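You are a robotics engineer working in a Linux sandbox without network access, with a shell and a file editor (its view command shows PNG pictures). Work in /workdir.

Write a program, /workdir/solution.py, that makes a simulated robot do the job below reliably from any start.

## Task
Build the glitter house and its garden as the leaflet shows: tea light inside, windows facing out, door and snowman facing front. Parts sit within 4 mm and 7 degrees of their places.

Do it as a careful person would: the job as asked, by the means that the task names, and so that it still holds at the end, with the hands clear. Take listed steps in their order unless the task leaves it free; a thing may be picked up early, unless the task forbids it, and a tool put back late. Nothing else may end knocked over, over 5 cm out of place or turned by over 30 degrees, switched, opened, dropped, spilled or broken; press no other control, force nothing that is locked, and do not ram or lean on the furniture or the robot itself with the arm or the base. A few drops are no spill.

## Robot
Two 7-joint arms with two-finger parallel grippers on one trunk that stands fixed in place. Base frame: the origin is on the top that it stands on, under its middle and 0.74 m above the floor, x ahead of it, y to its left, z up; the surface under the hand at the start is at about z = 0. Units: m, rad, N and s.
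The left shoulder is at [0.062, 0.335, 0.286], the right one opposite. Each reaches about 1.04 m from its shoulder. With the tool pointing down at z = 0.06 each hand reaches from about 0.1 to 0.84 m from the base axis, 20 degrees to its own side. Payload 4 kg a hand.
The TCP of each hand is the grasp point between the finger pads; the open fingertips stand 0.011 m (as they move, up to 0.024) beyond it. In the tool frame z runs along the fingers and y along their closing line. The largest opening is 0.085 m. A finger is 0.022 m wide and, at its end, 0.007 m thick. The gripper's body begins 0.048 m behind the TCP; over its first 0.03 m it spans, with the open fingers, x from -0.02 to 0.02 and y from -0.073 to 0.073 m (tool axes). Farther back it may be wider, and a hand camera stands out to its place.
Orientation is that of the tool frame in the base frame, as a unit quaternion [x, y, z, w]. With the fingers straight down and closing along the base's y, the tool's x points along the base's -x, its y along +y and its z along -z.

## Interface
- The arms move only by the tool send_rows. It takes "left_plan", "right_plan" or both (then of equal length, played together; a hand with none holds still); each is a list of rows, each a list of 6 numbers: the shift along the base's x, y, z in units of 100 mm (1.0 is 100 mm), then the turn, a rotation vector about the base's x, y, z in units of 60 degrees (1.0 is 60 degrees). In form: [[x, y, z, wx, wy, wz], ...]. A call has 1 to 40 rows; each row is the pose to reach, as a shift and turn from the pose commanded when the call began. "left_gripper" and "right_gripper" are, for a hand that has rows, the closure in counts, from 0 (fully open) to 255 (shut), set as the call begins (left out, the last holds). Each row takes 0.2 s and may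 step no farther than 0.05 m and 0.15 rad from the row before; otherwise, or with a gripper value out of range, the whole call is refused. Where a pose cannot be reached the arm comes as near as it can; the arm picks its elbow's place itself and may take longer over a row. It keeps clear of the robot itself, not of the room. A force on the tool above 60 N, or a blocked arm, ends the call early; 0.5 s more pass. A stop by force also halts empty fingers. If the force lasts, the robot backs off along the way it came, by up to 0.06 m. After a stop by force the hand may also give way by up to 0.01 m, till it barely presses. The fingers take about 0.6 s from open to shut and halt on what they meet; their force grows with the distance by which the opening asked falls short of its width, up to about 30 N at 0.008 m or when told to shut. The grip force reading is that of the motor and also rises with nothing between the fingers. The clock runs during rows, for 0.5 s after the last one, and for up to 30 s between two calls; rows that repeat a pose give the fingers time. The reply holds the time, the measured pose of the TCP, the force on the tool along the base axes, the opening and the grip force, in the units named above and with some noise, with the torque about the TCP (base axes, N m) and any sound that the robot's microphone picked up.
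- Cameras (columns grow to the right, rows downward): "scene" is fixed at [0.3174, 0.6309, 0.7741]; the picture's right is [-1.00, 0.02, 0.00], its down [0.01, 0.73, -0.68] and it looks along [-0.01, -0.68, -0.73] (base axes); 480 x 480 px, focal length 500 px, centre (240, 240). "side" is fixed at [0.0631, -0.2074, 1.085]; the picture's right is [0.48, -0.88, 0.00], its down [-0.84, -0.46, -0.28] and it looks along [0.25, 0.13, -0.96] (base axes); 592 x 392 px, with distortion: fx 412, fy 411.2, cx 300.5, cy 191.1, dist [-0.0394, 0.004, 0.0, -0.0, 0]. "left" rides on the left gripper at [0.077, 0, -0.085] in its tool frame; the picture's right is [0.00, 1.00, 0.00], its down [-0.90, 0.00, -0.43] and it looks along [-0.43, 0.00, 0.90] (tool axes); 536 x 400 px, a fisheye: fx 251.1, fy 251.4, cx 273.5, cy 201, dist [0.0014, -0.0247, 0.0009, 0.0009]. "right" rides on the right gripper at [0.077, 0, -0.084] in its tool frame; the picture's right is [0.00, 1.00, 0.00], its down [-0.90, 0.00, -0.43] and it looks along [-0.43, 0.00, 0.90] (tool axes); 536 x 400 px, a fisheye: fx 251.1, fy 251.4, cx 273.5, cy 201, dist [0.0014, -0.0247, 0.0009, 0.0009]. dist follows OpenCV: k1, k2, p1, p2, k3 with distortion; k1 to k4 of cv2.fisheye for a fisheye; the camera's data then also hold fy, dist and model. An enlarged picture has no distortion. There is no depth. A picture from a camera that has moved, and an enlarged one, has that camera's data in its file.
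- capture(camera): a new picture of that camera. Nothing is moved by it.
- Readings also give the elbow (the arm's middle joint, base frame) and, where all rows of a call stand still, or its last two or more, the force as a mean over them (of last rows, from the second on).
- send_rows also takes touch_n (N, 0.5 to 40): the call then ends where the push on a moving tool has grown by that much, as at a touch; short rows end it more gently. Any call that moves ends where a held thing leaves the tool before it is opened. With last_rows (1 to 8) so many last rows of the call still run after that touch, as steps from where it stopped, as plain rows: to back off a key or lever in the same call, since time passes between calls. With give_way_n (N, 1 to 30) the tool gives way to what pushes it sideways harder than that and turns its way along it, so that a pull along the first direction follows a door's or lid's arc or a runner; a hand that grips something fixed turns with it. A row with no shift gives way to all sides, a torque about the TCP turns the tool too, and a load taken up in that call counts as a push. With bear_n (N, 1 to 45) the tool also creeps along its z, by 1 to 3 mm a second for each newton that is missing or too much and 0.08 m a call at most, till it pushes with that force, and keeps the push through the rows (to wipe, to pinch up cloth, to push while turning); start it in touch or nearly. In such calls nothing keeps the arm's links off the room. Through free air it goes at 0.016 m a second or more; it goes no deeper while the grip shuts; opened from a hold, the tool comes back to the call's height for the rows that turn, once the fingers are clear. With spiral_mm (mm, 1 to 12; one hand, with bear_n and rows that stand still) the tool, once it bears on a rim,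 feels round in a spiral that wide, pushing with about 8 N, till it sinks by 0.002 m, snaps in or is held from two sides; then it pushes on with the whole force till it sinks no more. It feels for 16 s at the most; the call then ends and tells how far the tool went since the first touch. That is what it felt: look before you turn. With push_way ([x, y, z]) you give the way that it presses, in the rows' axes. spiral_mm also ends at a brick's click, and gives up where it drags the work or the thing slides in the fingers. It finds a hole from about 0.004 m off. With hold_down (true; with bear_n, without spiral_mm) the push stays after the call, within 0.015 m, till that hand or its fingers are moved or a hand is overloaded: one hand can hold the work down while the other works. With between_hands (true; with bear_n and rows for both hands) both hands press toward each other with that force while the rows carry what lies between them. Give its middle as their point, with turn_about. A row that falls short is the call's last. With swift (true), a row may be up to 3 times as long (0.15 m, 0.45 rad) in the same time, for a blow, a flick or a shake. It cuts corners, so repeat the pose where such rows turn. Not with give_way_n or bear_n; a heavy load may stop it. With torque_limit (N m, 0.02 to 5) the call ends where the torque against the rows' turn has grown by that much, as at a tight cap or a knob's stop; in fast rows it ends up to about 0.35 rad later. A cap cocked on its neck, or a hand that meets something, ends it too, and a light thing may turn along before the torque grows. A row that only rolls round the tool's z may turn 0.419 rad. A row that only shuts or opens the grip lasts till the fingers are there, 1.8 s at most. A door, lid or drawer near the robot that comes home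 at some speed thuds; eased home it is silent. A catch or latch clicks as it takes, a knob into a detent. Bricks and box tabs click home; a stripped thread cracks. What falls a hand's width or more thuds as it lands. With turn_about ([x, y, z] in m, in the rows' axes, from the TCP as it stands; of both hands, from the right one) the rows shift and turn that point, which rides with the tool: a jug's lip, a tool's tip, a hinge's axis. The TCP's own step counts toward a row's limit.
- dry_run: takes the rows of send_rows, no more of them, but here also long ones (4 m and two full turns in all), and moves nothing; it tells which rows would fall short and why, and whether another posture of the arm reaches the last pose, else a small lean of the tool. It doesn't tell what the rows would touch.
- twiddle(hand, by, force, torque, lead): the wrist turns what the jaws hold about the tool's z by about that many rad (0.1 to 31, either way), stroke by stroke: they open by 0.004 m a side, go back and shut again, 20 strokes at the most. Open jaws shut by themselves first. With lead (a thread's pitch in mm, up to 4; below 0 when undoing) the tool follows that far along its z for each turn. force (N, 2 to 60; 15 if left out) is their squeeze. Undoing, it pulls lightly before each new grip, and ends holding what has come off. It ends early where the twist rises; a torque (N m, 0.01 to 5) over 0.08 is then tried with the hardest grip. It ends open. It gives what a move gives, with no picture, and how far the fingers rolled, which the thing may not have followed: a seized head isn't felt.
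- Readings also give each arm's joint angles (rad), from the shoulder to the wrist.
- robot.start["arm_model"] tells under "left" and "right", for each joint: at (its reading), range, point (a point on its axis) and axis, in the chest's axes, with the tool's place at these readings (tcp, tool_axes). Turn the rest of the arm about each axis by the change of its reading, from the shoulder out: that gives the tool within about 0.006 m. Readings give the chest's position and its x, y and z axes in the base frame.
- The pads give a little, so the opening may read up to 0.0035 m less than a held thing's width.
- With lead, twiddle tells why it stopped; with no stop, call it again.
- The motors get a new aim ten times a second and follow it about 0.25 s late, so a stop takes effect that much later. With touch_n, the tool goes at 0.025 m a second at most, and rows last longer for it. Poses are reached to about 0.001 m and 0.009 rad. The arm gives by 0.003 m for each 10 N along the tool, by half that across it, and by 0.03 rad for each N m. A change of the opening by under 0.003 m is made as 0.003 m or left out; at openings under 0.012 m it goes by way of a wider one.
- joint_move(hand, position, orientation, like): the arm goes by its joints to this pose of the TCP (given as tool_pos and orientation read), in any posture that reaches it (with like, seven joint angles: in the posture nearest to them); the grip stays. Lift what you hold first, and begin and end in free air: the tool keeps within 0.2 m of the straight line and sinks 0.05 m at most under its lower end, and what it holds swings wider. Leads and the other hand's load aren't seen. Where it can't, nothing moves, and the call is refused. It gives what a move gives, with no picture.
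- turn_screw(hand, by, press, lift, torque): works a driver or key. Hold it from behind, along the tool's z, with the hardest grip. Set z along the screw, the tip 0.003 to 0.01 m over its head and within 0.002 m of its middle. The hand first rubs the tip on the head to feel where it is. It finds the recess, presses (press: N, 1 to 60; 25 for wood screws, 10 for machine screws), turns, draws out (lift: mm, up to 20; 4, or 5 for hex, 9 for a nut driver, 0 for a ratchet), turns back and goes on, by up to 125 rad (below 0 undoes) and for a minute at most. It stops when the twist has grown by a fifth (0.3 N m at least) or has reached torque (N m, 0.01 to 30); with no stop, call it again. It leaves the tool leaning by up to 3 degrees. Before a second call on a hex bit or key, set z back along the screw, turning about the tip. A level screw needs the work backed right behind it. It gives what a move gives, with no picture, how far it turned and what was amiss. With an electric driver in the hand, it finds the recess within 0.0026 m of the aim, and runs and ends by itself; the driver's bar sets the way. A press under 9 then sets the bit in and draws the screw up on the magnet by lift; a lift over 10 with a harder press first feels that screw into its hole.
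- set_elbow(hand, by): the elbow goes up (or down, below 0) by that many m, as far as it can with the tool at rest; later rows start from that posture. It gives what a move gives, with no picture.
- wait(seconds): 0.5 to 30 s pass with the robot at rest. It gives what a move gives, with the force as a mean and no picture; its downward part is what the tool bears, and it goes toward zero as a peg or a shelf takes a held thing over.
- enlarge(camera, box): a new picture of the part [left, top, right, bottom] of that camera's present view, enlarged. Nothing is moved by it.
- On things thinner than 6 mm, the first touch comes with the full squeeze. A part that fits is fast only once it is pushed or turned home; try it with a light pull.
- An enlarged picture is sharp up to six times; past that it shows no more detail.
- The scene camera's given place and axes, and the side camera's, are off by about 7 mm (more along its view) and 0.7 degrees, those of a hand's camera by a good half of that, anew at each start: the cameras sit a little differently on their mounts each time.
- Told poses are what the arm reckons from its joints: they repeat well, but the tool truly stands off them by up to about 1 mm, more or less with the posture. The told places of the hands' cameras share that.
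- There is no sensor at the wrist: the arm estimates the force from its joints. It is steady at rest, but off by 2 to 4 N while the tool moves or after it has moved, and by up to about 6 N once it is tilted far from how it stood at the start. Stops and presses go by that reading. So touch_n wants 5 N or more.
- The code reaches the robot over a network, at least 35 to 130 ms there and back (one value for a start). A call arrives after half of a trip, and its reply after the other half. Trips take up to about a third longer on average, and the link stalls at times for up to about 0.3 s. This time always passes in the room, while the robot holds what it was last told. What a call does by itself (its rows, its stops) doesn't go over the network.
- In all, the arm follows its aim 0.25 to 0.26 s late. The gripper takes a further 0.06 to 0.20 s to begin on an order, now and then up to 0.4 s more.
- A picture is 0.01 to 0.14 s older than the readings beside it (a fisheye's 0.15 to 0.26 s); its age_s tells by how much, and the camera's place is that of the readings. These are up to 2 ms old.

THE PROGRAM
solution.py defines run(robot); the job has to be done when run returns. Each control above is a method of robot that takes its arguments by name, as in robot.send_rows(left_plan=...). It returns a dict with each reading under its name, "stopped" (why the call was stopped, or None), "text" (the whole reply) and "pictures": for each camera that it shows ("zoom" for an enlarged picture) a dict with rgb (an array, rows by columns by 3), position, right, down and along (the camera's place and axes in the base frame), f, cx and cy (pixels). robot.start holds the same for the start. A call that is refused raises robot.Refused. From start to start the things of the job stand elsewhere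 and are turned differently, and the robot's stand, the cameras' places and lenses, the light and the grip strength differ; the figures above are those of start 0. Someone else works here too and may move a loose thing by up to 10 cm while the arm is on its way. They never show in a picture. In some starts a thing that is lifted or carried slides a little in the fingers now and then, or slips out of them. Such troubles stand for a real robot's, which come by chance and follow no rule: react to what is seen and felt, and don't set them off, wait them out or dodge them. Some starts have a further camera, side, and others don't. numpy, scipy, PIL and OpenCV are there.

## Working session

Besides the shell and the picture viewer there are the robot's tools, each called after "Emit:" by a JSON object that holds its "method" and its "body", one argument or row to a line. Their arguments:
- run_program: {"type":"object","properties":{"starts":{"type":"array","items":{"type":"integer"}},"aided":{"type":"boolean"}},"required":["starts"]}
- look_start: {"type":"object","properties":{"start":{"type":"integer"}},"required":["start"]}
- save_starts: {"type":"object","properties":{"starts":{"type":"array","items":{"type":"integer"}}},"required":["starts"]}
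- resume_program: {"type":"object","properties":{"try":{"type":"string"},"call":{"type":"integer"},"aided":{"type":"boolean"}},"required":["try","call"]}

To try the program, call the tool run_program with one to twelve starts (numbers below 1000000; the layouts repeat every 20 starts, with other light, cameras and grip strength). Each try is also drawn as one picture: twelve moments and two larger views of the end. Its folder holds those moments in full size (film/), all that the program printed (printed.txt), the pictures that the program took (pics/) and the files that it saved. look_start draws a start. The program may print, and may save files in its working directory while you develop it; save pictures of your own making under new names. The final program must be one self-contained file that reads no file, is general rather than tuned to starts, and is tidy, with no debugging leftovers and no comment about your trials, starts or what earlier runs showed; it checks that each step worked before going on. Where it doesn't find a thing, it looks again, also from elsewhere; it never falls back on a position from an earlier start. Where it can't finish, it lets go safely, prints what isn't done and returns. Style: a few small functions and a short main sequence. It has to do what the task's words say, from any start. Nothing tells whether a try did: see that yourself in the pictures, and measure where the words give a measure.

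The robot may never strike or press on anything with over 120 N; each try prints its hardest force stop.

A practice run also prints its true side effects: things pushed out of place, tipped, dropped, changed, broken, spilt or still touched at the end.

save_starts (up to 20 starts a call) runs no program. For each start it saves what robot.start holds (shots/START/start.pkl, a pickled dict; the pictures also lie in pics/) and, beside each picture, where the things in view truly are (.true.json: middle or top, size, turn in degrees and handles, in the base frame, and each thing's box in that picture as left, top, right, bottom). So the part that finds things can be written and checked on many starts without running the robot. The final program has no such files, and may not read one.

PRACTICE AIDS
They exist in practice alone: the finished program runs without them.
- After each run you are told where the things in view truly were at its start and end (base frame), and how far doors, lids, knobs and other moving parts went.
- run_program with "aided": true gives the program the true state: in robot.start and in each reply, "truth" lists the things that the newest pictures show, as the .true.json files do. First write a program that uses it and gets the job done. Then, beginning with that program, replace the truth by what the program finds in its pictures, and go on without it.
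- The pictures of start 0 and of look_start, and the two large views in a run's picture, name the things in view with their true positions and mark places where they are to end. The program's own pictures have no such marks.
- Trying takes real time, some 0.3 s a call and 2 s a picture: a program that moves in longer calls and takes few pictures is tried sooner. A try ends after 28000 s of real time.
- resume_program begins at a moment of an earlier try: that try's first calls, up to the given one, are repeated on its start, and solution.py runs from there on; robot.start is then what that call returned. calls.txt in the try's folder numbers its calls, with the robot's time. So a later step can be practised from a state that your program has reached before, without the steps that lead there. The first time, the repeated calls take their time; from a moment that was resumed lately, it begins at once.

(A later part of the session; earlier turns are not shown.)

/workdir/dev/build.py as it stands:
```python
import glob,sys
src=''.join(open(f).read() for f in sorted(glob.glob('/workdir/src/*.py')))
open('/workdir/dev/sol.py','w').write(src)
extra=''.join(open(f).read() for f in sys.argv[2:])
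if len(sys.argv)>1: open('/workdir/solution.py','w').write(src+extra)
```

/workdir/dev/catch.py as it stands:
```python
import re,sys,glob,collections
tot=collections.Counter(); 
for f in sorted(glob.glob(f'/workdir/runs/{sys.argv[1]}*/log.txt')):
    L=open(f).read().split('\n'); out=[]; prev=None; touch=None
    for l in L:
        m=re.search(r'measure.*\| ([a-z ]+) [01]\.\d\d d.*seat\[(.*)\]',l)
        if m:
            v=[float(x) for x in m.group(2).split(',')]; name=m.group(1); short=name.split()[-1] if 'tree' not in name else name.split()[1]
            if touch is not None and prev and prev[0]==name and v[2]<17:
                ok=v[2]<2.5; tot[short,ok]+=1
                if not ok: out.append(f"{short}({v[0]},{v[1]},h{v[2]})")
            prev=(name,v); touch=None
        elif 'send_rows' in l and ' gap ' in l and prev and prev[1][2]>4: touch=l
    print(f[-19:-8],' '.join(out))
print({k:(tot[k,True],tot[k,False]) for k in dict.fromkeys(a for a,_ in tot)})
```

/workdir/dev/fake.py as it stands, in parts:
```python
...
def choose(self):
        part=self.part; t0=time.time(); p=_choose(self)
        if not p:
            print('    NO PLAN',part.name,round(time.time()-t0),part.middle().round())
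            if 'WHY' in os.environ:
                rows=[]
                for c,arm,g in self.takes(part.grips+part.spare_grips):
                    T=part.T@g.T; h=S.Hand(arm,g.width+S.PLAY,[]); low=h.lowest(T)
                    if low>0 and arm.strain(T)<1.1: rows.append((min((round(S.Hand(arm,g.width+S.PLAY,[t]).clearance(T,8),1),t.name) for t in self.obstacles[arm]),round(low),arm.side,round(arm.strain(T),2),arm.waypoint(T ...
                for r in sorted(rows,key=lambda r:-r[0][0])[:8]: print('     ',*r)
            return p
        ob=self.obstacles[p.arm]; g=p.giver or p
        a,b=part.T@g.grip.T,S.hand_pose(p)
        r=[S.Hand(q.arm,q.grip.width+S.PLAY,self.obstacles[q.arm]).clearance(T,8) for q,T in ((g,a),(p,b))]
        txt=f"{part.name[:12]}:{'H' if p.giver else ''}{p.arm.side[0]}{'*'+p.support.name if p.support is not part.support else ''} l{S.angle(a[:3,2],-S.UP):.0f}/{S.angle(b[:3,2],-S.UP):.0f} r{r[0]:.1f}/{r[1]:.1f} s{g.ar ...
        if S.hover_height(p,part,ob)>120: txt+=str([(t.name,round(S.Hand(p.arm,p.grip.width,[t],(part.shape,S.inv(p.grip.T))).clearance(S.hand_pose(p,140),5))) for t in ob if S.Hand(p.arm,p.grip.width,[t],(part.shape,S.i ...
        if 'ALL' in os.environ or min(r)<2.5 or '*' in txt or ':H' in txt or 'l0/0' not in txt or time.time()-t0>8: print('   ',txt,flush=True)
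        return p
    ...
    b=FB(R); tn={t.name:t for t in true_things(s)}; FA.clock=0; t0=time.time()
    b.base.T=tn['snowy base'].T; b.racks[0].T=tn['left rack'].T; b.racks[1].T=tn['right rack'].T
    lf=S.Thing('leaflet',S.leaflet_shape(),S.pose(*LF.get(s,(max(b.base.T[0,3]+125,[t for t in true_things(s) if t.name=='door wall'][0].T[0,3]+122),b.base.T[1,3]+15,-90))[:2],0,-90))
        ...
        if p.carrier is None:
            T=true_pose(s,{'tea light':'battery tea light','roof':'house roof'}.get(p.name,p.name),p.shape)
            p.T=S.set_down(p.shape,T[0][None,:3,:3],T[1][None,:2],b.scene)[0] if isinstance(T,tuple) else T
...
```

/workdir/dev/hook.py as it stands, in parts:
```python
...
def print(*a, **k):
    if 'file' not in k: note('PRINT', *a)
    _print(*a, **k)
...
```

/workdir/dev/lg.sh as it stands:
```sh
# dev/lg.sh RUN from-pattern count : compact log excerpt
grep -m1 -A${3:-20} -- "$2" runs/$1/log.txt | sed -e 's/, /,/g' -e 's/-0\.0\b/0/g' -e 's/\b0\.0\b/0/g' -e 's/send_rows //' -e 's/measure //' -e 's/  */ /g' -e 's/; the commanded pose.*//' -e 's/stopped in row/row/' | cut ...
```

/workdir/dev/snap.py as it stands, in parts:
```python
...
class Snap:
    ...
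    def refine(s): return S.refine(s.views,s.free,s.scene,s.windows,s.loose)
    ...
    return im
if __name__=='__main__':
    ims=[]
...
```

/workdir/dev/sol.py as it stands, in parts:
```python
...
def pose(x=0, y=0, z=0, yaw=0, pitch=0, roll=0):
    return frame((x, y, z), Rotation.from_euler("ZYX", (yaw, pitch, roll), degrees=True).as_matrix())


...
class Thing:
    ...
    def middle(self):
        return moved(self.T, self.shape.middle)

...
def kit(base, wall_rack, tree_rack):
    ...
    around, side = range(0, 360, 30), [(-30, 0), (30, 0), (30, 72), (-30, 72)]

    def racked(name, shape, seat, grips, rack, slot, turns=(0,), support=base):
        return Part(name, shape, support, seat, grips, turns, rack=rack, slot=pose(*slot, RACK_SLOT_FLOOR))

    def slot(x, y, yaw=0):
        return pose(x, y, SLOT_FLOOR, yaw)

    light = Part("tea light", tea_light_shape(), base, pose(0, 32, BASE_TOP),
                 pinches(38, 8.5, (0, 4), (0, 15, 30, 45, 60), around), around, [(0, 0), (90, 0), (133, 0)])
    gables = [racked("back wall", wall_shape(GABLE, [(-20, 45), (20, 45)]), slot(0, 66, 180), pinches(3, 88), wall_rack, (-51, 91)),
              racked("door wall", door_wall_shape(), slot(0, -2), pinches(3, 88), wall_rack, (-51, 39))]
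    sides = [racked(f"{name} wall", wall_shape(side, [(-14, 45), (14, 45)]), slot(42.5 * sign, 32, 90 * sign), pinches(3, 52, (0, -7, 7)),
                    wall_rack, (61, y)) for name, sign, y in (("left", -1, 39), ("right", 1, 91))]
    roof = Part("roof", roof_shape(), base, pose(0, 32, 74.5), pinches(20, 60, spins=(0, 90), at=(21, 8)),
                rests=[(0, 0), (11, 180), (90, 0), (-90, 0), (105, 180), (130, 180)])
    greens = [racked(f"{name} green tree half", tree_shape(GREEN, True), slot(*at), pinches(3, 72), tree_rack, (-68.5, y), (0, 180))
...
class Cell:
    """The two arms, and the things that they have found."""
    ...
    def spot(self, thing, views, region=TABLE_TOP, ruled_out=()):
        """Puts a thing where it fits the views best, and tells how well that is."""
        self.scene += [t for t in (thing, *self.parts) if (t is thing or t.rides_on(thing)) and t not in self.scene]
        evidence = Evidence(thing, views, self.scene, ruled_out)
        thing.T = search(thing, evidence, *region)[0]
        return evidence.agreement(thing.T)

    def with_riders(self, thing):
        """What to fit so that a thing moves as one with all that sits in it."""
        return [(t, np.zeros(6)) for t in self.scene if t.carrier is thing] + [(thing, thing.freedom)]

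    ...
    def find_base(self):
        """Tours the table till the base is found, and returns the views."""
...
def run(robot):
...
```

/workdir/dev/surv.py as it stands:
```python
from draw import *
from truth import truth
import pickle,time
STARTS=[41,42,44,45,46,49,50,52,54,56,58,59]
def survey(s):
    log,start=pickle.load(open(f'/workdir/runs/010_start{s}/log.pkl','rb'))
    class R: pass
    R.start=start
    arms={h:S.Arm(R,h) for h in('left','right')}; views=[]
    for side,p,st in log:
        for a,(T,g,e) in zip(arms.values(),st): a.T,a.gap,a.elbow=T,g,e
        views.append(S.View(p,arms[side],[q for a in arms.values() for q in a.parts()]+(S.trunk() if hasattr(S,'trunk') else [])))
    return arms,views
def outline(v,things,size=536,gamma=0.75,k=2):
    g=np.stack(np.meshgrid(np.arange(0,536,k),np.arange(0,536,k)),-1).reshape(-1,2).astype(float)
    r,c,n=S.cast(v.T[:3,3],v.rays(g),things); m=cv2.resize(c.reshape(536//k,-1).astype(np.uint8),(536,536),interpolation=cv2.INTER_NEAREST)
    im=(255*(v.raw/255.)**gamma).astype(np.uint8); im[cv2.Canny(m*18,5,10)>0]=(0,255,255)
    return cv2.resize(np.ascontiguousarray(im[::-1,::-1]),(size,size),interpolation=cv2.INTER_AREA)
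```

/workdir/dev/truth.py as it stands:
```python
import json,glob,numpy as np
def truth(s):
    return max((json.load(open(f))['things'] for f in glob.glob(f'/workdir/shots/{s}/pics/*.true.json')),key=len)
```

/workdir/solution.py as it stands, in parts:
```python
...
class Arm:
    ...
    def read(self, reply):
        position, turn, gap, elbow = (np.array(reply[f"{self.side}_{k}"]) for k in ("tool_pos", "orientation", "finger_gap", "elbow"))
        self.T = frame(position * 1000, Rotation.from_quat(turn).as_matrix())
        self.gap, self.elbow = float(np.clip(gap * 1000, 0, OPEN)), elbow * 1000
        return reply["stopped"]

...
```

```bash
cd /workdir/dev; cat > t_survey.py <<'E'
from snap import *
import glob,time
from multiprocessing import Pool
from surv import survey,STARTS
from truth import truth
NM={'tea light':'battery tea light','roof':'house roof','base':'snowy base'}
def err(t,st):
    n=NM.get(t.name,t.name.replace('left ','').replace('right ','')); m=t.middle()
    return min((np.array(q['centre'])*1000-m for q in truth(st%20) if q['name']==n),key=S.norm)
def one(run):
    t0=time.time()
    views,st=(survey(run)[1],run) if isinstance(run,int) else (Snap(run,2).views,int(run.split('start')[1]))
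    c=S.Cell(R); c.arms=sorted({v.arm for v in views},key=lambda a:a.side); c.tour=lambda:views
    c.find_base(); out=f"{run} base {err(c.base,st)[:2].round(1)}"
    for rack in reversed(c.racks):
        a=c.spot(rack,views); S.refine(views,c.with_riders(rack),c.scene,(8,4,2,1))
        out+=f" {a:.2f} {err([p for p in c.parts if p.carrier is rack][0],st)[:2].round(1)}"
    for p in sorted((p for p in c.parts if p.carrier is None),key=lambda p:-p.shape.radius):
        a=c.spot(p,views); out+=f" | {p.name[-4:]} {a:.2f} {S.norm(err(p,st)):.0f}"
    return out+f" t{time.time()-t0:.0f}"
if __name__=='__main__':
  with Pool(2) as p: print(*p.map(one,[r.split('/')[-1] for r in sorted(glob.glob('/workdir/runs/015_*'))]+STARTS,1),sep='\n')
E
OMP_NUM_THREADS=1 timeout 570 python3 t_survey.py
```

```text
015_start21 base [0.1 0.3] 0.28 [-1.   0.8] 0.32 [ 0.1 -0.6] | roof 0.70 1 | ight 0.69 1 | body 0.37 3 | head 0.44 4 t41
015_start23 base [0.1 0. ] 0.23 [-0.8 -1.2] 0.31 [0.7 0.7] | roof 0.73 2 | ight 0.62 1 | body 0.25 4 | head 0.35 3 t42
015_start25 base [ 0.3 -0.6] 0.30 [-0.1 -0.8] 0.32 [0.8 0.2] | roof 0.57 1 | ight 0.65 1 | body 0.37 0 | head 0.29 1 t41
015_start28 base [ 0.5 -0.8] 0.30 [-0.  -0.2] 0.26 [0.3 0.1] | roof 0.75 3 | ight 0.65 1 | body 0.44 2 | head 0.48 2 t43
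015_start36 base [0.3 0.4] 0.24 [-0.3  0.8] 0.23 [0.2 1.3] | roof 0.54 3 | ight 0.60 2 | body 0.43 2 | head 0.45 2 t40
015_start37 base [ 1.  -0.9] 0.31 [0.8 1.2] 0.32 [ 2.  -0.9] | roof 0.57 2 | ight 0.37 3 | body 0.46 1 | head 0.38 1 t42
015_start38 base [-0.3 -0.1] 0.32 [0.6 1. ] 0.25 [0.2 0.2] | roof 0.73 4 | ight 0.53 1 | body 0.42 2 | head 0.51 1 t41
015_start39 base [-0.7  0.8] 0.29 [-0.2  0.4] 0.36 [-1.4 -0. ] | roof 0.78 3 | ight 0.60 0 | body 0.36 2 | head 0.33 3 t43
41 base [-0.2  0.5] 0.25 [0.3 0.5] 0.31 [-0.8 -0.8] | roof 0.63 5 | ight 0.64 1 | body 0.37 5 | head 0.44 3 t37
42 base [-0.3 -0.3] 0.21 [-2.6  1.1] 0.26 [-0.5  0.5] | roof 0.69 2 | ight 0.47 3 | body 0.35 3 | head 0.47 2 t37
44 base [-0.  -0.1] 0.24 [-0.7 -1.3] 0.26 [-1.5  2.4] | roof 0.71 4 | ight 0.59 2 | body 0.36 2 | head 0.38 3 t37
45 base [0.5 0.9] 0.23 [-1.  -1.6] 0.29 [0.5 1.2] | roof 0.52 3 | ight 0.63 1 | body 0.31 0 | head 0.31 2 t36
46 base [-0.5 -0.3] 0.19 [ 2.  -2.2] 0.26 [ 0.8 -0.2] | roof 0.60 4 | ight 0.55 3 | body 0.33 1 | head 0.33 2 t35
49 base [-0.8 -0.8] 0.29 [-1.  -0.5] 0.21 [ 1.6 -0.7] | roof 0.61 3 | ight 0.54 1 | body 0.43 4 | head 0.26 3 t35
50 base [-0.4  0.1] 0.26 [ 0.5 -0.5] 0.21 [0.2 0.8] | roof 0.66 1 | ight 0.50 4 | body 0.42 1 | head 0.54 3 t35
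52 base [0.9 0.8] 0.21 [ 1.3 -0.8] 0.18 [-1.   2.3] | roof 0.74 2 | ight 0.52 1 | body 0.42 1 | head 0.37 1 t35
54 base [-0.8  0.6] 0.28 [-2.1  0.1] 0.28 [-0.5 -0.5] | roof 0.71 3 | ight 0.63 2 | body 0.42 3 | head 0.28 4 t35
56 base [-0.1 -0.9] 0.25 [-0.1 -0.8] 0.14 [-0.3  0.2] | roof 0.66 1 | ight 0.47 1 | body 0.39 2 | head 0.54 1 t34
58 base [-0.3 -0.2] 0.29 [ 0.6 -0.4] 0.21 [-0.7 -0.4] | roof 0.76 2 | ight 0.49 1 | body 0.37 2 | head 0.50 1 t34
59 base [ 0.4 -1. ] 0.23 [-0.6  1.6] 0.25 [ 1.1 -0.3] | roof 0.60 10 | ight 0.49 2 | body 0.18 7 | head 0.25 5 t37
```

```bash
cd /workdir/dev; OMP_NUM_THREADS=1 timeout 400 python3 fake.py 3 2>&1 | tail -12 | cut -c1-200; python3 build.py x hook.py; python3 -c "import ast;ast.parse(open('/workdir/solution.py').read())"; tail -3 ../solution.py
```

```text
3 tour 14
    tea light:l l15/15 r8.0/4.4 s0.60/0.60 h11 t2
    right green :r l15/15 r8.0/8.0 s0.66/0.50 h20 t0
    street lamp:r l15/15 r8.0/4.7 s0.77/0.49 h20 t1
    snowman head:l l15/15 r8.0/8.0 s0.67/0.48 h14 t1
    right fence:r l15/15 r8.0/8.0 s0.58/0.88 h20 t0
   clock 1173 cpu 43
    except Exception: note(traceback.format_exc()); print(traceback.format_exc()[-400:])
    finally:
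        pickle.dump(SNAPS, open('snaps.pkl', 'wb')); note('END real', round(time.time() - t0), 'cpu', round(time.process_time()))
```

Emit:
{"method": "run_program", "body": {
  "starts": [21,22,25,28,30,34,36,37,38,39],
  "aided": true
}}

```text
start 21: the program ran to its end; ended at 1183 s after 716 calls; force stops 0; side effects: none; picture: runs/022_start21/film.png
truly, at the start (base frame, m): snowy base middle [0.318, -0.05, 0.013], turned -80.0 degrees; battery tea light middle [0.241, 0.166, 0.037], turned 134.0 degrees; door wall middle [0.324, 0.295, 0.066], turned -90.0 degrees; back wall middle [0.38, 0.295, 0.066], turned -90.0 degrees; side wall middle [0.328, 0.183, 0.042], turned -90.0 degrees; side wall middle [0.38, 0.183, 0.042], turned -90.0 degrees; house roof middle [0.373, -0.46, 0.049], turned 58.0 degrees; green tree half middle [0.193, -0.271, 0.057], turned -91.0 degrees; teal tree half middle [0.305, -0.274, 0.057], turned -91.0 degrees; green tree half middle [0.249, -0.272, 0.057], turned -91.0 degrees; teal tree half middle [0.361, -0.275, 0.057], turned -91.0 degrees; picket fence middle [0.213, 0.295, 0.029], turned -90.0 degrees; picket fence middle [0.268, 0.295, 0.029], turned -90.0 degrees; snowman body middle [0.064, -0.448, 0.025], turned -97.0 degrees; snowman head middle [0.428, -0.383, 0.012], turned 94.0 degrees; street lamp middle [0.2, -0.427, 0.053], turned -91.0 degrees
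truly, at the end (base frame, m): snowy base middle [0.318, -0.051, 0.013], turned -80.0 degrees; battery tea light middle [0.348, -0.045, 0.04], turned -6.0 degrees; door wall middle [0.312, -0.052, 0.067], turned -80.0 degrees; back wall middle [0.381, -0.04, 0.067], turned 100.0 degrees; side wall middle [0.341, -0.003, 0.043], turned -170.0 degrees; side wall middle [0.356, -0.087, 0.043], turned 10.0 degrees; house roof middle [0.348, -0.046, 0.115], turned -80.0 degrees; green tree half middle [0.34, 0.055, 0.058], turned -80.0 degrees; teal tree half middle [0.34, 0.055, 0.058], turned 10.0 degrees; green tree half middle [0.368, -0.143, 0.058], turned -80.0 degrees; teal tree half middle [0.368, -0.143, 0.058], turned 10.0 degrees; picket fence middle [0.262, -0.14, 0.03], turned -80.0 degrees; picket fence middle [0.235, 0.014, 0.03], turned -80.0 degrees; snowman body middle [0.276, 0.015, 0.034], turned 124.0 degrees; snowman head middle [0.276, 0.015, 0.064], turned -82.0 degrees; street lamp middle [0.301, -0.122, 0.054], turned -80.0 degrees
Stopped, as the right wall does not stay in its place. Not in place: right wall.

start 22: the program ran to its end; ended at 1342 s after 772 calls; force stops 0; side effects: none; picture: runs/022_start22/film.png
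truly, at the start (base frame, m): snowy base middle [0.327, 0.003, 0.013], turned -79.0 degrees; battery tea light middle [0.231, 0.228, 0.037], turned 44.0 degrees; door wall middle [0.378, 0.347, 0.066], turned -98.0 degrees; back wall middle [0.433, 0.339, 0.066], turned -98.0 degrees; side wall middle [0.366, 0.235, 0.042], turned -98.0 degrees; side wall middle [0.417, 0.228, 0.042], turned -98.0 degrees; house roof middle [0.391, -0.422, 0.049], turned 148.0 degrees; green tree half middle [0.24, -0.23, 0.057], turned -90.0 degrees; teal tree half middle [0.352, -0.231, 0.057], turned -90.0 degrees; green tree half middle [0.296, -0.23, 0.057], turned -90.0 degrees; teal tree half middle [0.408, -0.231, 0.057], turned -90.0 degrees; picket fence middle [0.268, 0.363, 0.029], turned -98.0 degrees; picket fence middle [0.323, 0.355, 0.029], turned -98.0 degrees; snowman body middle [0.523, -0.25, 0.025], turned 102.0 degrees; snowman head middle [0.512, -0.312, 0.012], turned -81.0 degrees; street lamp middle [0.249, -0.386, 0.053], turned -90.0 degrees
truly, at the end (base frame, m): snowy base middle [0.326, 0.003, 0.013], turned -79.0 degrees; battery tea light middle [0.357, 0.009, 0.04], turned 31.0 degrees; door wall middle [0.319, 0.002, 0.066], turned -79.0 degrees; back wall middle [0.39, 0.015, 0.067], turned 101.0 degrees; side wall middle [0.35, 0.051, 0.043], turned -169.0 degrees; side wall middle [0.365, -0.033, 0.043], turned 11.0 degrees; house roof middle [0.358, 0.009, 0.115], turned -79.0 degrees; green tree half middle [0.347, 0.109, 0.058], turned -79.0 degrees; teal tree half middle [0.347, 0.109, 0.058], turned 11.0 degrees; green tree half middle [0.378, -0.089, 0.058], turned -80.0 degrees; teal tree half middle [0.378, -0.089, 0.058],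 turned 11.0 degrees; picket fence middle [0.272, -0.087, 0.03], turned 101.0 degrees; picket fence middle [0.243, 0.066, 0.03], turned -79.0 degrees; snowman body middle [0.284, 0.069, 0.034], turned 125.0 degrees; snowman head middle [0.284, 0.069, 0.064], turned -79.0 degrees; street lamp middle [0.312, -0.069, 0.054], turned -79.0 degrees
Stopped, as the snowman head does not stay in its place. Not in place: snowman head.

start 25: the program ran to its end; ended at 1176 s after 666 calls; force stops 0; side effects: none; picture: runs/022_start25/film.png
truly, at the start (base frame, m): snowy base middle [0.353, 0.016, 0.013], turned -99.0 degrees; battery tea light middle [0.283, 0.233, 0.037], turned 90.0 degrees; door wall middle [0.374, 0.345, 0.066], turned -90.0 degrees; back wall middle [0.43, 0.345, 0.066], turned -90.0 degrees; side wall middle [0.378, 0.233, 0.042], turned -90.0 degrees; side wall middle [0.43, 0.233, 0.042], turned -90.0 degrees; house roof middle [0.429, -0.421, 0.049], turned -56.0 degrees; green tree half middle [0.253, -0.227, 0.057], turned -90.0 degrees; teal tree half middle [0.365, -0.227, 0.057], turned -90.0 degrees; green tree half middle [0.309, -0.227, 0.057], turned -90.0 degrees; teal tree half middle [0.421, -0.227, 0.057], turned -90.0 degrees; picket fence middle [0.263, 0.345, 0.029], turned -90.0 degrees; picket fence middle [0.318, 0.345, 0.029], turned -90.0 degrees; snowman body middle [0.479, -0.235, 0.015], turned -84.0 degrees; snowman head middle [0.182, -0.188, 0.015], turned -5.0 degrees; street lamp middle [0.263, -0.383, 0.053], turned -90.0 degrees
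truly, at the end (base frame, m): snowy base middle [0.353, 0.016, 0.013], turned -99.0 degrees; battery tea light middle [0.384, 0.011, 0.04], turned 157.0 degrees; door wall middle [0.347, 0.016, 0.067], turned -99.0 degrees; back wall middle [0.416, 0.006, 0.067], turned 81.0 degrees; side wall middle [0.391, 0.053, 0.043], turned 171.0 degrees; side wall middle [0.378, -0.031, 0.043], turned -9.0 degrees; house roof middle [0.384, 0.011, 0.115], turned -98.0 degrees; green tree half middle [0.408, 0.108, 0.058], turned -99.0 degrees; teal tree half middle [0.407, 0.108, 0.058], turned -9.0 degrees; green tree half middle [0.371, -0.088, 0.058], turned -99.0 degrees; teal tree half middle [0.371, -0.088, 0.058], turned -8.0 degrees; picket fence middle [0.272, -0.05, 0.03], turned -99.0 degrees; picket fence middle [0.296, 0.103, 0.03], turned -99.0 degrees; snowman body middle [0.334, 0.091, 0.034], turned -124.0 degrees; snowman head middle [0.334, 0.091, 0.064], turned -98.0 degrees; street lamp middle [0.315, -0.047, 0.054], turned -9.0 degrees

start 28: the program ran to its end; ended at 986 s after 612 calls; force stops 0; side effects: none; picture: runs/022_start28/film.png
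truly, at the start (base frame, m): snowy base middle [0.348, 0.043, 0.013], turned -81.0 degrees; battery tea light middle [0.247, 0.281, 0.037], turned 158.0 degrees; door wall middle [0.378, 0.389, 0.066], turned -95.0 degrees; back wall middle [0.433, 0.384, 0.066], turned -95.0 degrees; side wall middle [0.371, 0.277, 0.042], turned -95.0 degrees; side wall middle [0.423, 0.272, 0.042], turned -95.0 degrees; house roof middle [0.36, -0.355, 0.049], turned -86.0 degrees; green tree half middle [0.249, -0.183, 0.057], turned -86.0 degrees; teal tree half middle [0.361, -0.176, 0.057], turned -86.0 degrees; green tree half middle [0.305, -0.18, 0.057], turned -86.0 degrees; teal tree half middle [0.417, -0.172, 0.057], turned -86.0 degrees; picket fence middle [0.267, 0.399, 0.029], turned -95.0 degrees; picket fence middle [0.322, 0.394, 0.029], turned -95.0 degrees; snowman body middle [0.157, -0.094, 0.025], turned -70.0 degrees; snowman head middle [0.194, -0.016, 0.015], turned -27.0 degrees; street lamp middle [0.269, -0.338, 0.053], turned -86.0 degrees
truly, at the end (base frame, m): snowy base middle [0.348, 0.043, 0.013], turned -81.0 degrees; battery tea light middle [0.38, 0.048, 0.04], turned -100.0 degrees; door wall middle [0.342, 0.042, 0.067], turned -81.0 degrees; back wall middle [0.413, 0.054, 0.067], turned 99.0 degrees; side wall middle [0.373, 0.09, 0.043], turned -171.0 degrees; side wall middle [0.386, 0.006, 0.043], turned 9.0 degrees; house roof middle [0.379, 0.048, 0.115], turned -81.0 degrees; green tree half middle [0.372, 0.148, 0.058], turned -81.0 degrees; teal tree half middle [0.372, 0.148, 0.058], turned 9.0 degrees; green tree half middle [0.397, -0.05, 0.058], turned -81.0 degrees; teal tree half middle [0.397, -0.05, 0.058],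 turned 9.0 degrees; picket fence middle [0.27, 0.399, 0.029], turned -96.0 degrees; picket fence middle [0.267, 0.109, 0.03], turned 99.0 degrees; snowman body middle [0.307, 0.109, 0.034], turned 37.0 degrees; snowman head middle [0.307, 0.109, 0.064], turned -81.0 degrees; street lamp middle [0.331, -0.028, 0.054], turned -81.0 degrees
right fence: the arm fell short
right fence: the arm fell short
right fence: the arm fell short
right fence: the arm fell short
right fence: the arm fell short
right fence: the arm fell short
right fence: the arm fell short
right fence: the arm fell short
right fence: the arm fell short
right fence: the arm fell short
Stopped, as the right fence does not get to its place. Not in place: right fence.
The left hand is not clear, as the arm fell short.

start 30: the program ran to its end; ended at 1193 s after 715 calls; force stops 0; side effects: none; picture: runs/022_start30/film.png
truly, at the start (base frame, m): snowy base middle [0.32, -0.021, 0.013], turned -89.0 degrees; battery tea light middle [0.305, 0.159, 0.019], turned 4.0 degrees; door wall middle [0.373, 0.354, 0.066], turned -85.0 degrees; back wall middle [0.428, 0.359, 0.066], turned -85.0 degrees; side wall middle [0.386, 0.242, 0.042], turned -85.0 degrees; side wall middle [0.438, 0.247, 0.042], turned -85.0 degrees; house roof middle [0.419, -0.406, 0.049], turned -101.0 degrees; green tree half middle [0.253, -0.227, 0.057], turned -90.0 degrees; teal tree half middle [0.365, -0.227, 0.057], turned -90.0 degrees; green tree half middle [0.309, -0.227, 0.057], turned -90.0 degrees; teal tree half middle [0.421, -0.227, 0.057], turned -90.0 degrees; picket fence middle [0.262, 0.344, 0.029], turned -85.0 degrees; picket fence middle [0.317, 0.349, 0.029], turned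 -85.0 degrees; snowman body middle [0.176, -0.41, 0.025], turned 115.0 degrees; snowman head middle [0.491, -0.281, 0.012], turned -98.0 degrees; street lamp middle [0.263, -0.383, 0.053], turned -90.0 degrees
truly, at the end (base frame, m): snowy base middle [0.32, -0.02, 0.013], turned -90.0 degrees; battery tea light middle [0.351, -0.019, 0.04], turned 0.0 degrees; door wall middle [0.315, -0.019, 0.067], turned -90.0 degrees; back wall middle [0.386, -0.02, 0.067], turned 90.0 degrees; side wall middle [0.351, 0.023, 0.043], turned -180.0 degrees; side wall middle [0.352, -0.062, 0.043], turned 0.0 degrees; house roof middle [0.351, -0.02, 0.115], turned -90.0 degrees; green tree half middle [0.36, 0.08, 0.058], turned -90.0 degrees; teal tree half middle [0.36, 0.081, 0.058], turned 0.0 degrees; green tree half middle [0.354, -0.12, 0.058], turned -90.0 degrees; teal tree half middle [0.354, -0.12, 0.058], turned 0.0 degrees; picket fence middle [0.25, -0.098, 0.03], turned -90.0 degrees; picket fence middle [0.25, 0.058, 0.03], turned -90.0 degrees; snowman body middle [0.29, 0.052, 0.034], turned -80.0 degrees; snowman head middle [0.289, 0.052, 0.064], turned -89.0 degrees; street lamp middle [0.292, -0.088, 0.054], turned 0.0 degrees

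start 34: the program ran to its end; ended at 1131 s after 680 calls; force stops 0; side effects: none; picture: runs/022_start34/film.png
truly, at the start (base frame, m): snowy base middle [0.25, -0.08, 0.013], turned -84.0 degrees; battery tea light middle [0.231, 0.146, 0.037], turned 10.0 degrees; door wall middle [0.324, 0.245, 0.066], turned -90.0 degrees; back wall middle [0.38, 0.245, 0.066], turned -90.0 degrees; side wall middle [0.328, 0.133, 0.042], turned -90.0 degrees; side wall middle [0.38, 0.133, 0.042], turned -90.0 degrees; house roof middle [0.446, -0.391, 0.049], turned 92.0 degrees; green tree half middle [0.203, -0.327, 0.057], turned -90.0 degrees; teal tree half middle [0.315, -0.327, 0.057], turned -90.0 degrees; green tree half middle [0.259, -0.327, 0.057], turned -90.0 degrees; teal tree half middle [0.371, -0.327, 0.057], turned -90.0 degrees; picket fence middle [0.213, 0.245, 0.029], turned -90.0 degrees; picket fence middle [0.268, 0.245, 0.029], turned -90.0 degrees; snowman body middle [0.286, -0.557, 0.025], turned -141.0 degrees; snowman head middle [0.067, -0.411, 0.015], turned 43.0 degrees; street lamp middle [0.213, -0.483, 0.053], turned -90.0 degrees
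truly, at the end (base frame, m): snowy base middle [0.25, -0.08, 0.013], turned -84.0 degrees; battery tea light middle [0.283, -0.077, 0.04], turned -5.0 degrees; door wall middle [0.245, -0.081, 0.067], turned -84.0 degrees; back wall middle [0.314, -0.073, 0.067], turned 96.0 degrees; side wall middle [0.277, -0.035, 0.043], turned -174.0 degrees; side wall middle [0.287, -0.119, 0.043], turned 6.0 degrees; house roof middle [0.282, -0.077, 0.115], turned -83.0 degrees; green tree half middle [0.28, 0.023, 0.058], turned -84.0 degrees; teal tree half middle [0.28, 0.023, 0.058], turned 6.0 degrees; green tree half middle [0.295, -0.176, 0.058], turned -84.0 degrees; teal tree half middle [0.295, -0.176, 0.058], turned 6.0 degrees; picket fence middle [0.189, -0.166, 0.03], turned -84.0 degrees; picket fence middle [0.173, -0.01, 0.03], turned -84.0 degrees; snowman body middle [0.213, -0.012, 0.034], turned -92.0 degrees; snowman head middle [0.213, -0.011, 0.064], turned -83.0 degrees; street lamp middle [0.23, -0.151, 0.054], turned 96.0 degrees

start 36: the program ran to its end; ended at 1714 s after 996 calls; force stops 0; side effects: none; picture: runs/022_start36/film.png
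truly, at the start (base frame, m): snowy base middle [0.251, 0.078, 0.013], turned -93.0 degrees; battery tea light middle [0.155, 0.3, 0.037], turned -134.0 degrees; door wall middle [0.274, 0.445, 0.066], turned -90.0 degrees; back wall middle [0.33, 0.445, 0.066], turned -90.0 degrees; side wall middle [0.278, 0.333, 0.042], turned -90.0 degrees; side wall middle [0.33, 0.333, 0.042], turned -90.0 degrees; house roof middle [0.351, -0.276, 0.049], turned -32.0 degrees; green tree half middle [0.153, -0.127, 0.057], turned -90.0 degrees; teal tree half middle [0.265, -0.127, 0.057], turned -90.0 degrees; green tree half middle [0.209, -0.127, 0.057], turned -90.0 degrees; teal tree half middle [0.321, -0.127, 0.057], turned -90.0 degrees; picket fence middle [0.163, 0.445, 0.029], turned -90.0 degrees; picket fence middle [0.218, 0.445, 0.029], turned -90.0 degrees; snowman body middle [0.033, -0.251, 0.025], turned -125.0 degrees; snowman head middle [0.249, -0.348, 0.015], turned 20.0 degrees; street lamp middle [0.163, -0.283, 0.053], turned -90.0 degrees
truly, at the end (base frame, m): snowy base middle [0.251, 0.078, 0.013], turned -93.0 degrees; battery tea light middle [0.283, 0.077, 0.04], turned -132.0 degrees; door wall middle [0.245, 0.079, 0.067], turned -93.0 degrees; back wall middle [0.317, 0.075, 0.067], turned 87.0 degrees; side wall middle [0.285, 0.119, 0.043], turned 177.0 degrees; side wall middle [0.28, 0.035, 0.043], turned -3.0 degrees; house roof middle [0.283, 0.077, 0.115], turned -93.0 degrees; green tree half middle [0.296, 0.176, 0.058], turned -93.0 degrees; teal tree half middle [0.296, 0.176, 0.058], turned -3.0 degrees; green tree half middle [0.28, -0.023, 0.058], turned -93.0 degrees; teal tree half middle [0.28, -0.023, 0.058],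 turned -3.0 degrees; picket fence middle [0.177, 0.005, 0.03], turned 87.0 degrees; picket fence middle [0.185, 0.16, 0.03], turned 87.0 degrees; snowman body middle [0.224, 0.152, 0.034], turned -22.0 degrees; snowman head middle [0.224, 0.152, 0.064], turned -93.0 degrees; street lamp middle [0.22, 0.012, 0.054], turned -93.0 degrees
left teal tree half: it has shifted too far in the hand
left teal tree half: the arm fell short
left teal tree half: it catches on its way in
left teal tree half: it catches on its way in
left teal tree half: it catches on its way in

start 37: the program ran to its end; ended at 1307 s after 767 calls; force stops 0; side effects: none; picture: runs/022_start37/film.png
truly, at the start (base frame, m): snowy base middle [0.276, 0.033, 0.013], turned -94.0 degrees; battery tea light middle [0.184, 0.213, 0.019], turned 171.0 degrees; door wall middle [0.324, 0.384, 0.066], turned -98.0 degrees; back wall middle [0.38, 0.376, 0.066], turned -98.0 degrees; side wall middle [0.313, 0.273, 0.042], turned -98.0 degrees; side wall middle [0.364, 0.265, 0.042], turned -98.0 degrees; house roof middle [0.454, -0.245, 0.049], turned 163.0 degrees; green tree half middle [0.202, -0.179, 0.057], turned -90.0 degrees; teal tree half middle [0.314, -0.178, 0.057], turned -90.0 degrees; green tree half middle [0.258, -0.179, 0.057], turned -90.0 degrees; teal tree half middle [0.37, -0.178, 0.057], turned -90.0 degrees; picket fence middle [0.215, 0.4, 0.029], turned -98.0 degrees; picket fence middle [0.269, 0.392, 0.029], turned -98.0 degrees; snowman body middle [0.165, -0.409, 0.025], turned 136.0 degrees; snowman head middle [0.314, -0.385, 0.015], turned -85.0 degrees; street lamp middle [0.212, -0.335, 0.053], turned -90.0 degrees
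truly, at the end (base frame, m): snowy base middle [0.276, 0.033, 0.013], turned -94.0 degrees; battery tea light middle [0.309, 0.03, 0.04], turned 146.0 degrees; door wall middle [0.27, 0.033, 0.067], turned -94.0 degrees; back wall middle [0.34, 0.028, 0.067], turned 86.0 degrees; side wall middle [0.311, 0.073, 0.043], turned 176.0 degrees; side wall middle [0.305, -0.012, 0.043], turned -4.0 degrees; house roof middle [0.308, 0.031, 0.115], turned -94.0 degrees; green tree half middle [0.323, 0.13, 0.058], turned -94.0 degrees; teal tree half middle [0.323, 0.13, 0.058], turned -4.0 degrees; green tree half middle [0.303, -0.069, 0.058], turned -94.0 degrees; teal tree half middle [0.303, -0.069, 0.058], turned -4.0 degrees; picket fence middle [0.201, -0.04, 0.03], turned 86.0 degrees; picket fence middle [0.212, 0.115, 0.03], turned -94.0 degrees; snowman body middle [0.251, 0.106, 0.034], turned -111.0 degrees; snowman head middle [0.251, 0.106, 0.064], turned -93.0 degrees; street lamp middle [0.243, -0.033, 0.054], turned -94.0 degrees

start 38: the program ran to its end; ended at 194 s after 84 calls; force stops 0; side effects: none; picture: runs/022_start38/film.png
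truly, at the start (base frame, m): snowy base middle [0.25, 0.081, 0.013], turned -92.0 degrees; battery tea light middle [0.259, 0.237, 0.013], turned -19.0 degrees; door wall middle [0.324, 0.452, 0.066], turned -87.0 degrees; back wall middle [0.38, 0.455, 0.066], turned -87.0 degrees; side wall middle [0.333, 0.34, 0.042], turned -87.0 degrees; side wall middle [0.385, 0.343, 0.042], turned -87.0 degrees; house roof middle [0.444, -0.234, 0.049], turned 92.0 degrees; green tree half middle [0.203, -0.127, 0.057], turned -90.0 degrees; teal tree half middle [0.315, -0.127, 0.057], turned -90.0 degrees; green tree half middle [0.259, -0.127, 0.057], turned -90.0 degrees; teal tree half middle [0.371, -0.127, 0.057], turned -90.0 degrees; picket fence middle [0.213, 0.447, 0.029], turned -87.0 degrees; picket fence middle [0.268, 0.449, 0.029], turned -87.0 degrees; snowman body middle [0.246, -0.348, 0.025], turned 36.0 degrees; snowman head middle [0.162, -0.328, 0.015], turned -5.0 degrees; street lamp middle [0.213, -0.283, 0.053], turned -90.0 degrees
truly, at the end (base frame, m): snowy base middle [0.25, 0.081, 0.013], turned -92.0 degrees; battery tea light middle [0.259, 0.237, 0.013], turned -19.0 degrees; door wall middle [0.324, 0.452, 0.066], turned -87.0 degrees; back wall middle [0.38, 0.455, 0.066], turned -87.0 degrees; side wall middle [0.333, 0.34, 0.042], turned -87.0 degrees; side wall middle [0.385, 0.343, 0.042], turned -87.0 degrees; house roof middle [0.444, -0.234, 0.049], turned 92.0 degrees; green tree half middle [0.203, -0.127, 0.057], turned -90.0 degrees; teal tree half middle [0.315, -0.127, 0.057], turned -90.0 degrees; green tree half middle [0.259, -0.127, 0.057], turned -90.0 degrees; teal tree half middle [0.371, -0.127, 0.057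], turned -90.0 degrees; picket fence middle [0.213, 0.447, 0.029], turned -87.0 degrees; picket fence middle [0.268, 0.449, 0.029], turned -87.0 degrees; snowman body middle [0.246, -0.348, 0.025], turned 36.0 degrees; snowman head middle [0.162, -0.328, 0.015], turned -5.0 degrees; street lamp middle [0.213, -0.283, 0.053], turned -90.0 degrees
Stopped, as there is no way to grip the tea light. Not in place: tea light, back wall, door wall, left wall, right wall, roof, left green tree half, right green tree half, left teal tree half, right teal tree half, street lamp, snowman body, snowman head, left fence, right fence.

start 39: the program ran to its end; ended at 1428 s after 913 calls; force stops 0; side effects: none; picture: runs/022_start39/film.png
truly, at the start (base frame, m): snowy base middle [0.255, -0.006, 0.013], turned -100.0 degrees; battery tea light middle [0.166, 0.198, 0.037], turned -161.0 degrees; door wall middle [0.274, 0.345, 0.066], turned -90.0 degrees; back wall middle [0.33, 0.345, 0.066], turned -90.0 degrees; side wall middle [0.278, 0.233, 0.042], turned -90.0 degrees; side wall middle [0.33, 0.233, 0.042], turned -90.0 degrees; house roof middle [0.272, -0.433, 0.051], turned -172.0 degrees; green tree half middle [0.154, -0.226, 0.057], turned -87.0 degrees; teal tree half middle [0.266, -0.221, 0.057], turned -87.0 degrees; green tree half middle [0.21, -0.223, 0.057], turned -87.0 degrees; teal tree half middle [0.322, -0.218, 0.057], turned -87.0 degrees; picket fence middle [0.163, 0.345, 0.029], turned -90.0 degrees; picket fence middle [0.218, 0.345, 0.029], turned -90.0 degrees; snowman body middle [0.1, 0.046, 0.025], turned 114.0 degrees; snowman head middle [0.167, -0.443, 0.015], turned -7.0 degrees; street lamp middle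 [0.171, -0.381, 0.053], turned -87.0 degrees
truly, at the end (base frame, m): snowy base middle [0.256, -0.006, 0.013], turned -100.0 degrees; battery tea light middle [0.287, -0.011, 0.04], turned 151.0 degrees; door wall middle [0.25, -0.005, 0.067], turned -100.0 degrees; back wall middle [0.319, -0.018, 0.067], turned 80.0 degrees; side wall middle [0.294, 0.03, 0.043], turned 170.0 degrees; side wall middle [0.279, -0.054, 0.043], turned -10.0 degrees; house roof middle [0.287, -0.012, 0.115], turned -100.0 degrees; green tree half middle [0.312, 0.085, 0.058], turned -100.0 degrees; teal tree half middle [0.312, 0.085, 0.058], turned -10.0 degrees; green tree half middle [0.271, -0.111, 0.058], turned -100.0 degrees; teal tree half middle [0.13, 0.001, 0.051], turned -88.0 degrees; picket fence middle [0.163, 0.345, 0.029], turned -90.0 degrees; picket fence middle [0.218, 0.345, 0.029], turned -90.0 degrees; snowman body middle [0.1, 0.046, 0.025], turned 114.0 degrees; snowman head middle [0.167, -0.443, 0.015], turned -7.0 degrees; street lamp middle [0.171, -0.381, 0.053], turned -88.0 degrees
right teal tree half: it catches on its way in
right teal tree half: it catches on its way in
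right teal tree half: the arm fell short
right teal tree half: it catches on its way in
right teal tree half: it catches on its way in
right teal tree half: it catches on its way in
right teal tree half: it catches on its way in
right teal tree half: it catches on its way in
right teal tree half: it catches on its way in
right teal tree half: it catches on its way in
Stopped, as the right teal tree half does not get to its place. Not in place: right teal tree half, street lamp, snowman body, snowman head, left fence, right fence.
```

```bash
cd /workdir; ls runs/022_start28; cat > dev/lt.sh <<'E'
# dev/lt.sh RUN t0 t1 [width] : compact log excerpt by robot time
awk -v a=$2 -v b=$3 '$2>=a && $2<=b' runs/$1/log.txt | sed -e 's/, /,/g' -e 's/-0\.0\b/0/g' -e 's/\b0\.0\b/0/g' -e 's/send_rows //' -e 's/measure //' -e 's/  */ /g' -e 's/; the commanded pose.*//' -e 's/stopped in row/row/' -e 's/ ([a-z]* hand): the force on the tool changed by as much as was asked/ TOUCH/' -e 's/ tree half//g' | cut -c1-${4:-200}
E
bash dev/lg.sh 022_start28 "choose right fence" 16 200; python3 dev/catch.py 022 | cut -c1-700
```

```text
calls.txt
film
film.png
log.txt
pics
printed.txt
snaps.pkl
solution.py
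022_start21 head(0.7,0.3,h9.1)
022_start22 green(0.5,-0.4,h12.5) head(1.2,-0.6,h9.0) head(0.7,-0.1,h9.4) head(0.4,-0.9,h8.4) head(2.0,-0.2,h8.9)
022_start25 
022_start28 head(-0.0,1.9,h8.9)
022_start30 fence(0.6,-0.3,h7.3) fence(1.9,0.1,h6.9) fence(0.9,-0.4,h7.2)
022_start34 head(0.7,-1.0,h8.7) head(-2.3,-0.9,h10.5) head(0.0,-0.7,h9.1) head(2.3,-0.7,h9.3)
022_start36 teal(-0.4,1.1,h9.7) teal(1.4,1.9,h9.4) teal(0.3,0.3,h9.6) teal(1.0,-0.3,h9.4) teal(-1.8,-1.1,h9.5) teal(2.1,-1.6,h9.0) teal(1.3,0.8,h8.8) teal(2.0,-0.5,h9.0) teal(1.6,0.9,h9.0) teal(-0.1,0.7,h8.7) teal(0.7,0.2,h11.6) teal(0.6,0.3,h11.8) teal(0.9,-0.9,h11.8) teal(1.2,-1.2,h12.0) teal(-1.0,-0.5,h12.2) teal(0.7,0.5,h9.5) teal(1.0,0.8,h9.4) head(-0.2,-1.5,h9.0) head(0.5,-0.9,h8.8) head(0.8,-0.9,h8.5) head(2.3,-0.8,h9.0) head(-1.6,0.3,h8.8) head(0.1,1.9,h9.0)
022_start37 head(-1.3,1.0,h8.9) head(-0.4,1.3,h8.9) fence(0.7,-1.1,h12.5) fence(0.8,1.0,h11.1) fence(0.3,-1.6,h12.3)
022_start38 
022_start39 teal(-0.9,-0.9,h14.6) teal(-0.5,0.4,h14.7) teal(-0.2,-0.5,h14.9) teal(-0.1,-0.9,h15.3) teal(-1.2,0.0,h13.9) teal(-0.1,-0.5,h14.9) teal(-0.1,-0.1,h14.8) teal(0.0,-0.7,h15.1) teal(0.9,-1.2,h15.9) teal(0.4,-0.3,h14.8) teal(0.1,-0.1,h11.8) teal(-0.4,1.5,h11.9) teal(0.2,0.1,h11.9) teal(1.3,0.5,h11.8) teal(-0.4,-0.8,h11.9) teal(0.1,0.3,h12.0) teal(0.4,0.9,h12.0) teal(1.1,-1.2,h12.1) teal(1.7,-0.5,h12.0) teal(-0.9,0.7,h12.1) teal(0.6,0.2,h11.7) teal(0.2,0.7,h11.8) teal(-0.3,-0.8,h11.8) teal(1.3,0.6,h11.7) teal(-0.8,-0.3,h11.7) teal(0.2,0.1,h12.0) teal(0.2,1.6,h12.1) teal(-0.1,-0.1,h12.0) teal(1.1,-0.5,h12.0) teal(-0.4,0.3,h12.0) teal(0.7,0.8,h11.9) teal(0.9,1.8,h11.8) teal(0.1,-1.1,h11.
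{'light': (9, 0), 'wall': (37, 0), 'roof': (9, 0), 'green': (17, 1), 'teal': (18, 62), 'lamp': (8, 0), 'body': (8, 0), 'head': (9, 18), 'fence': (16, 6)}
```

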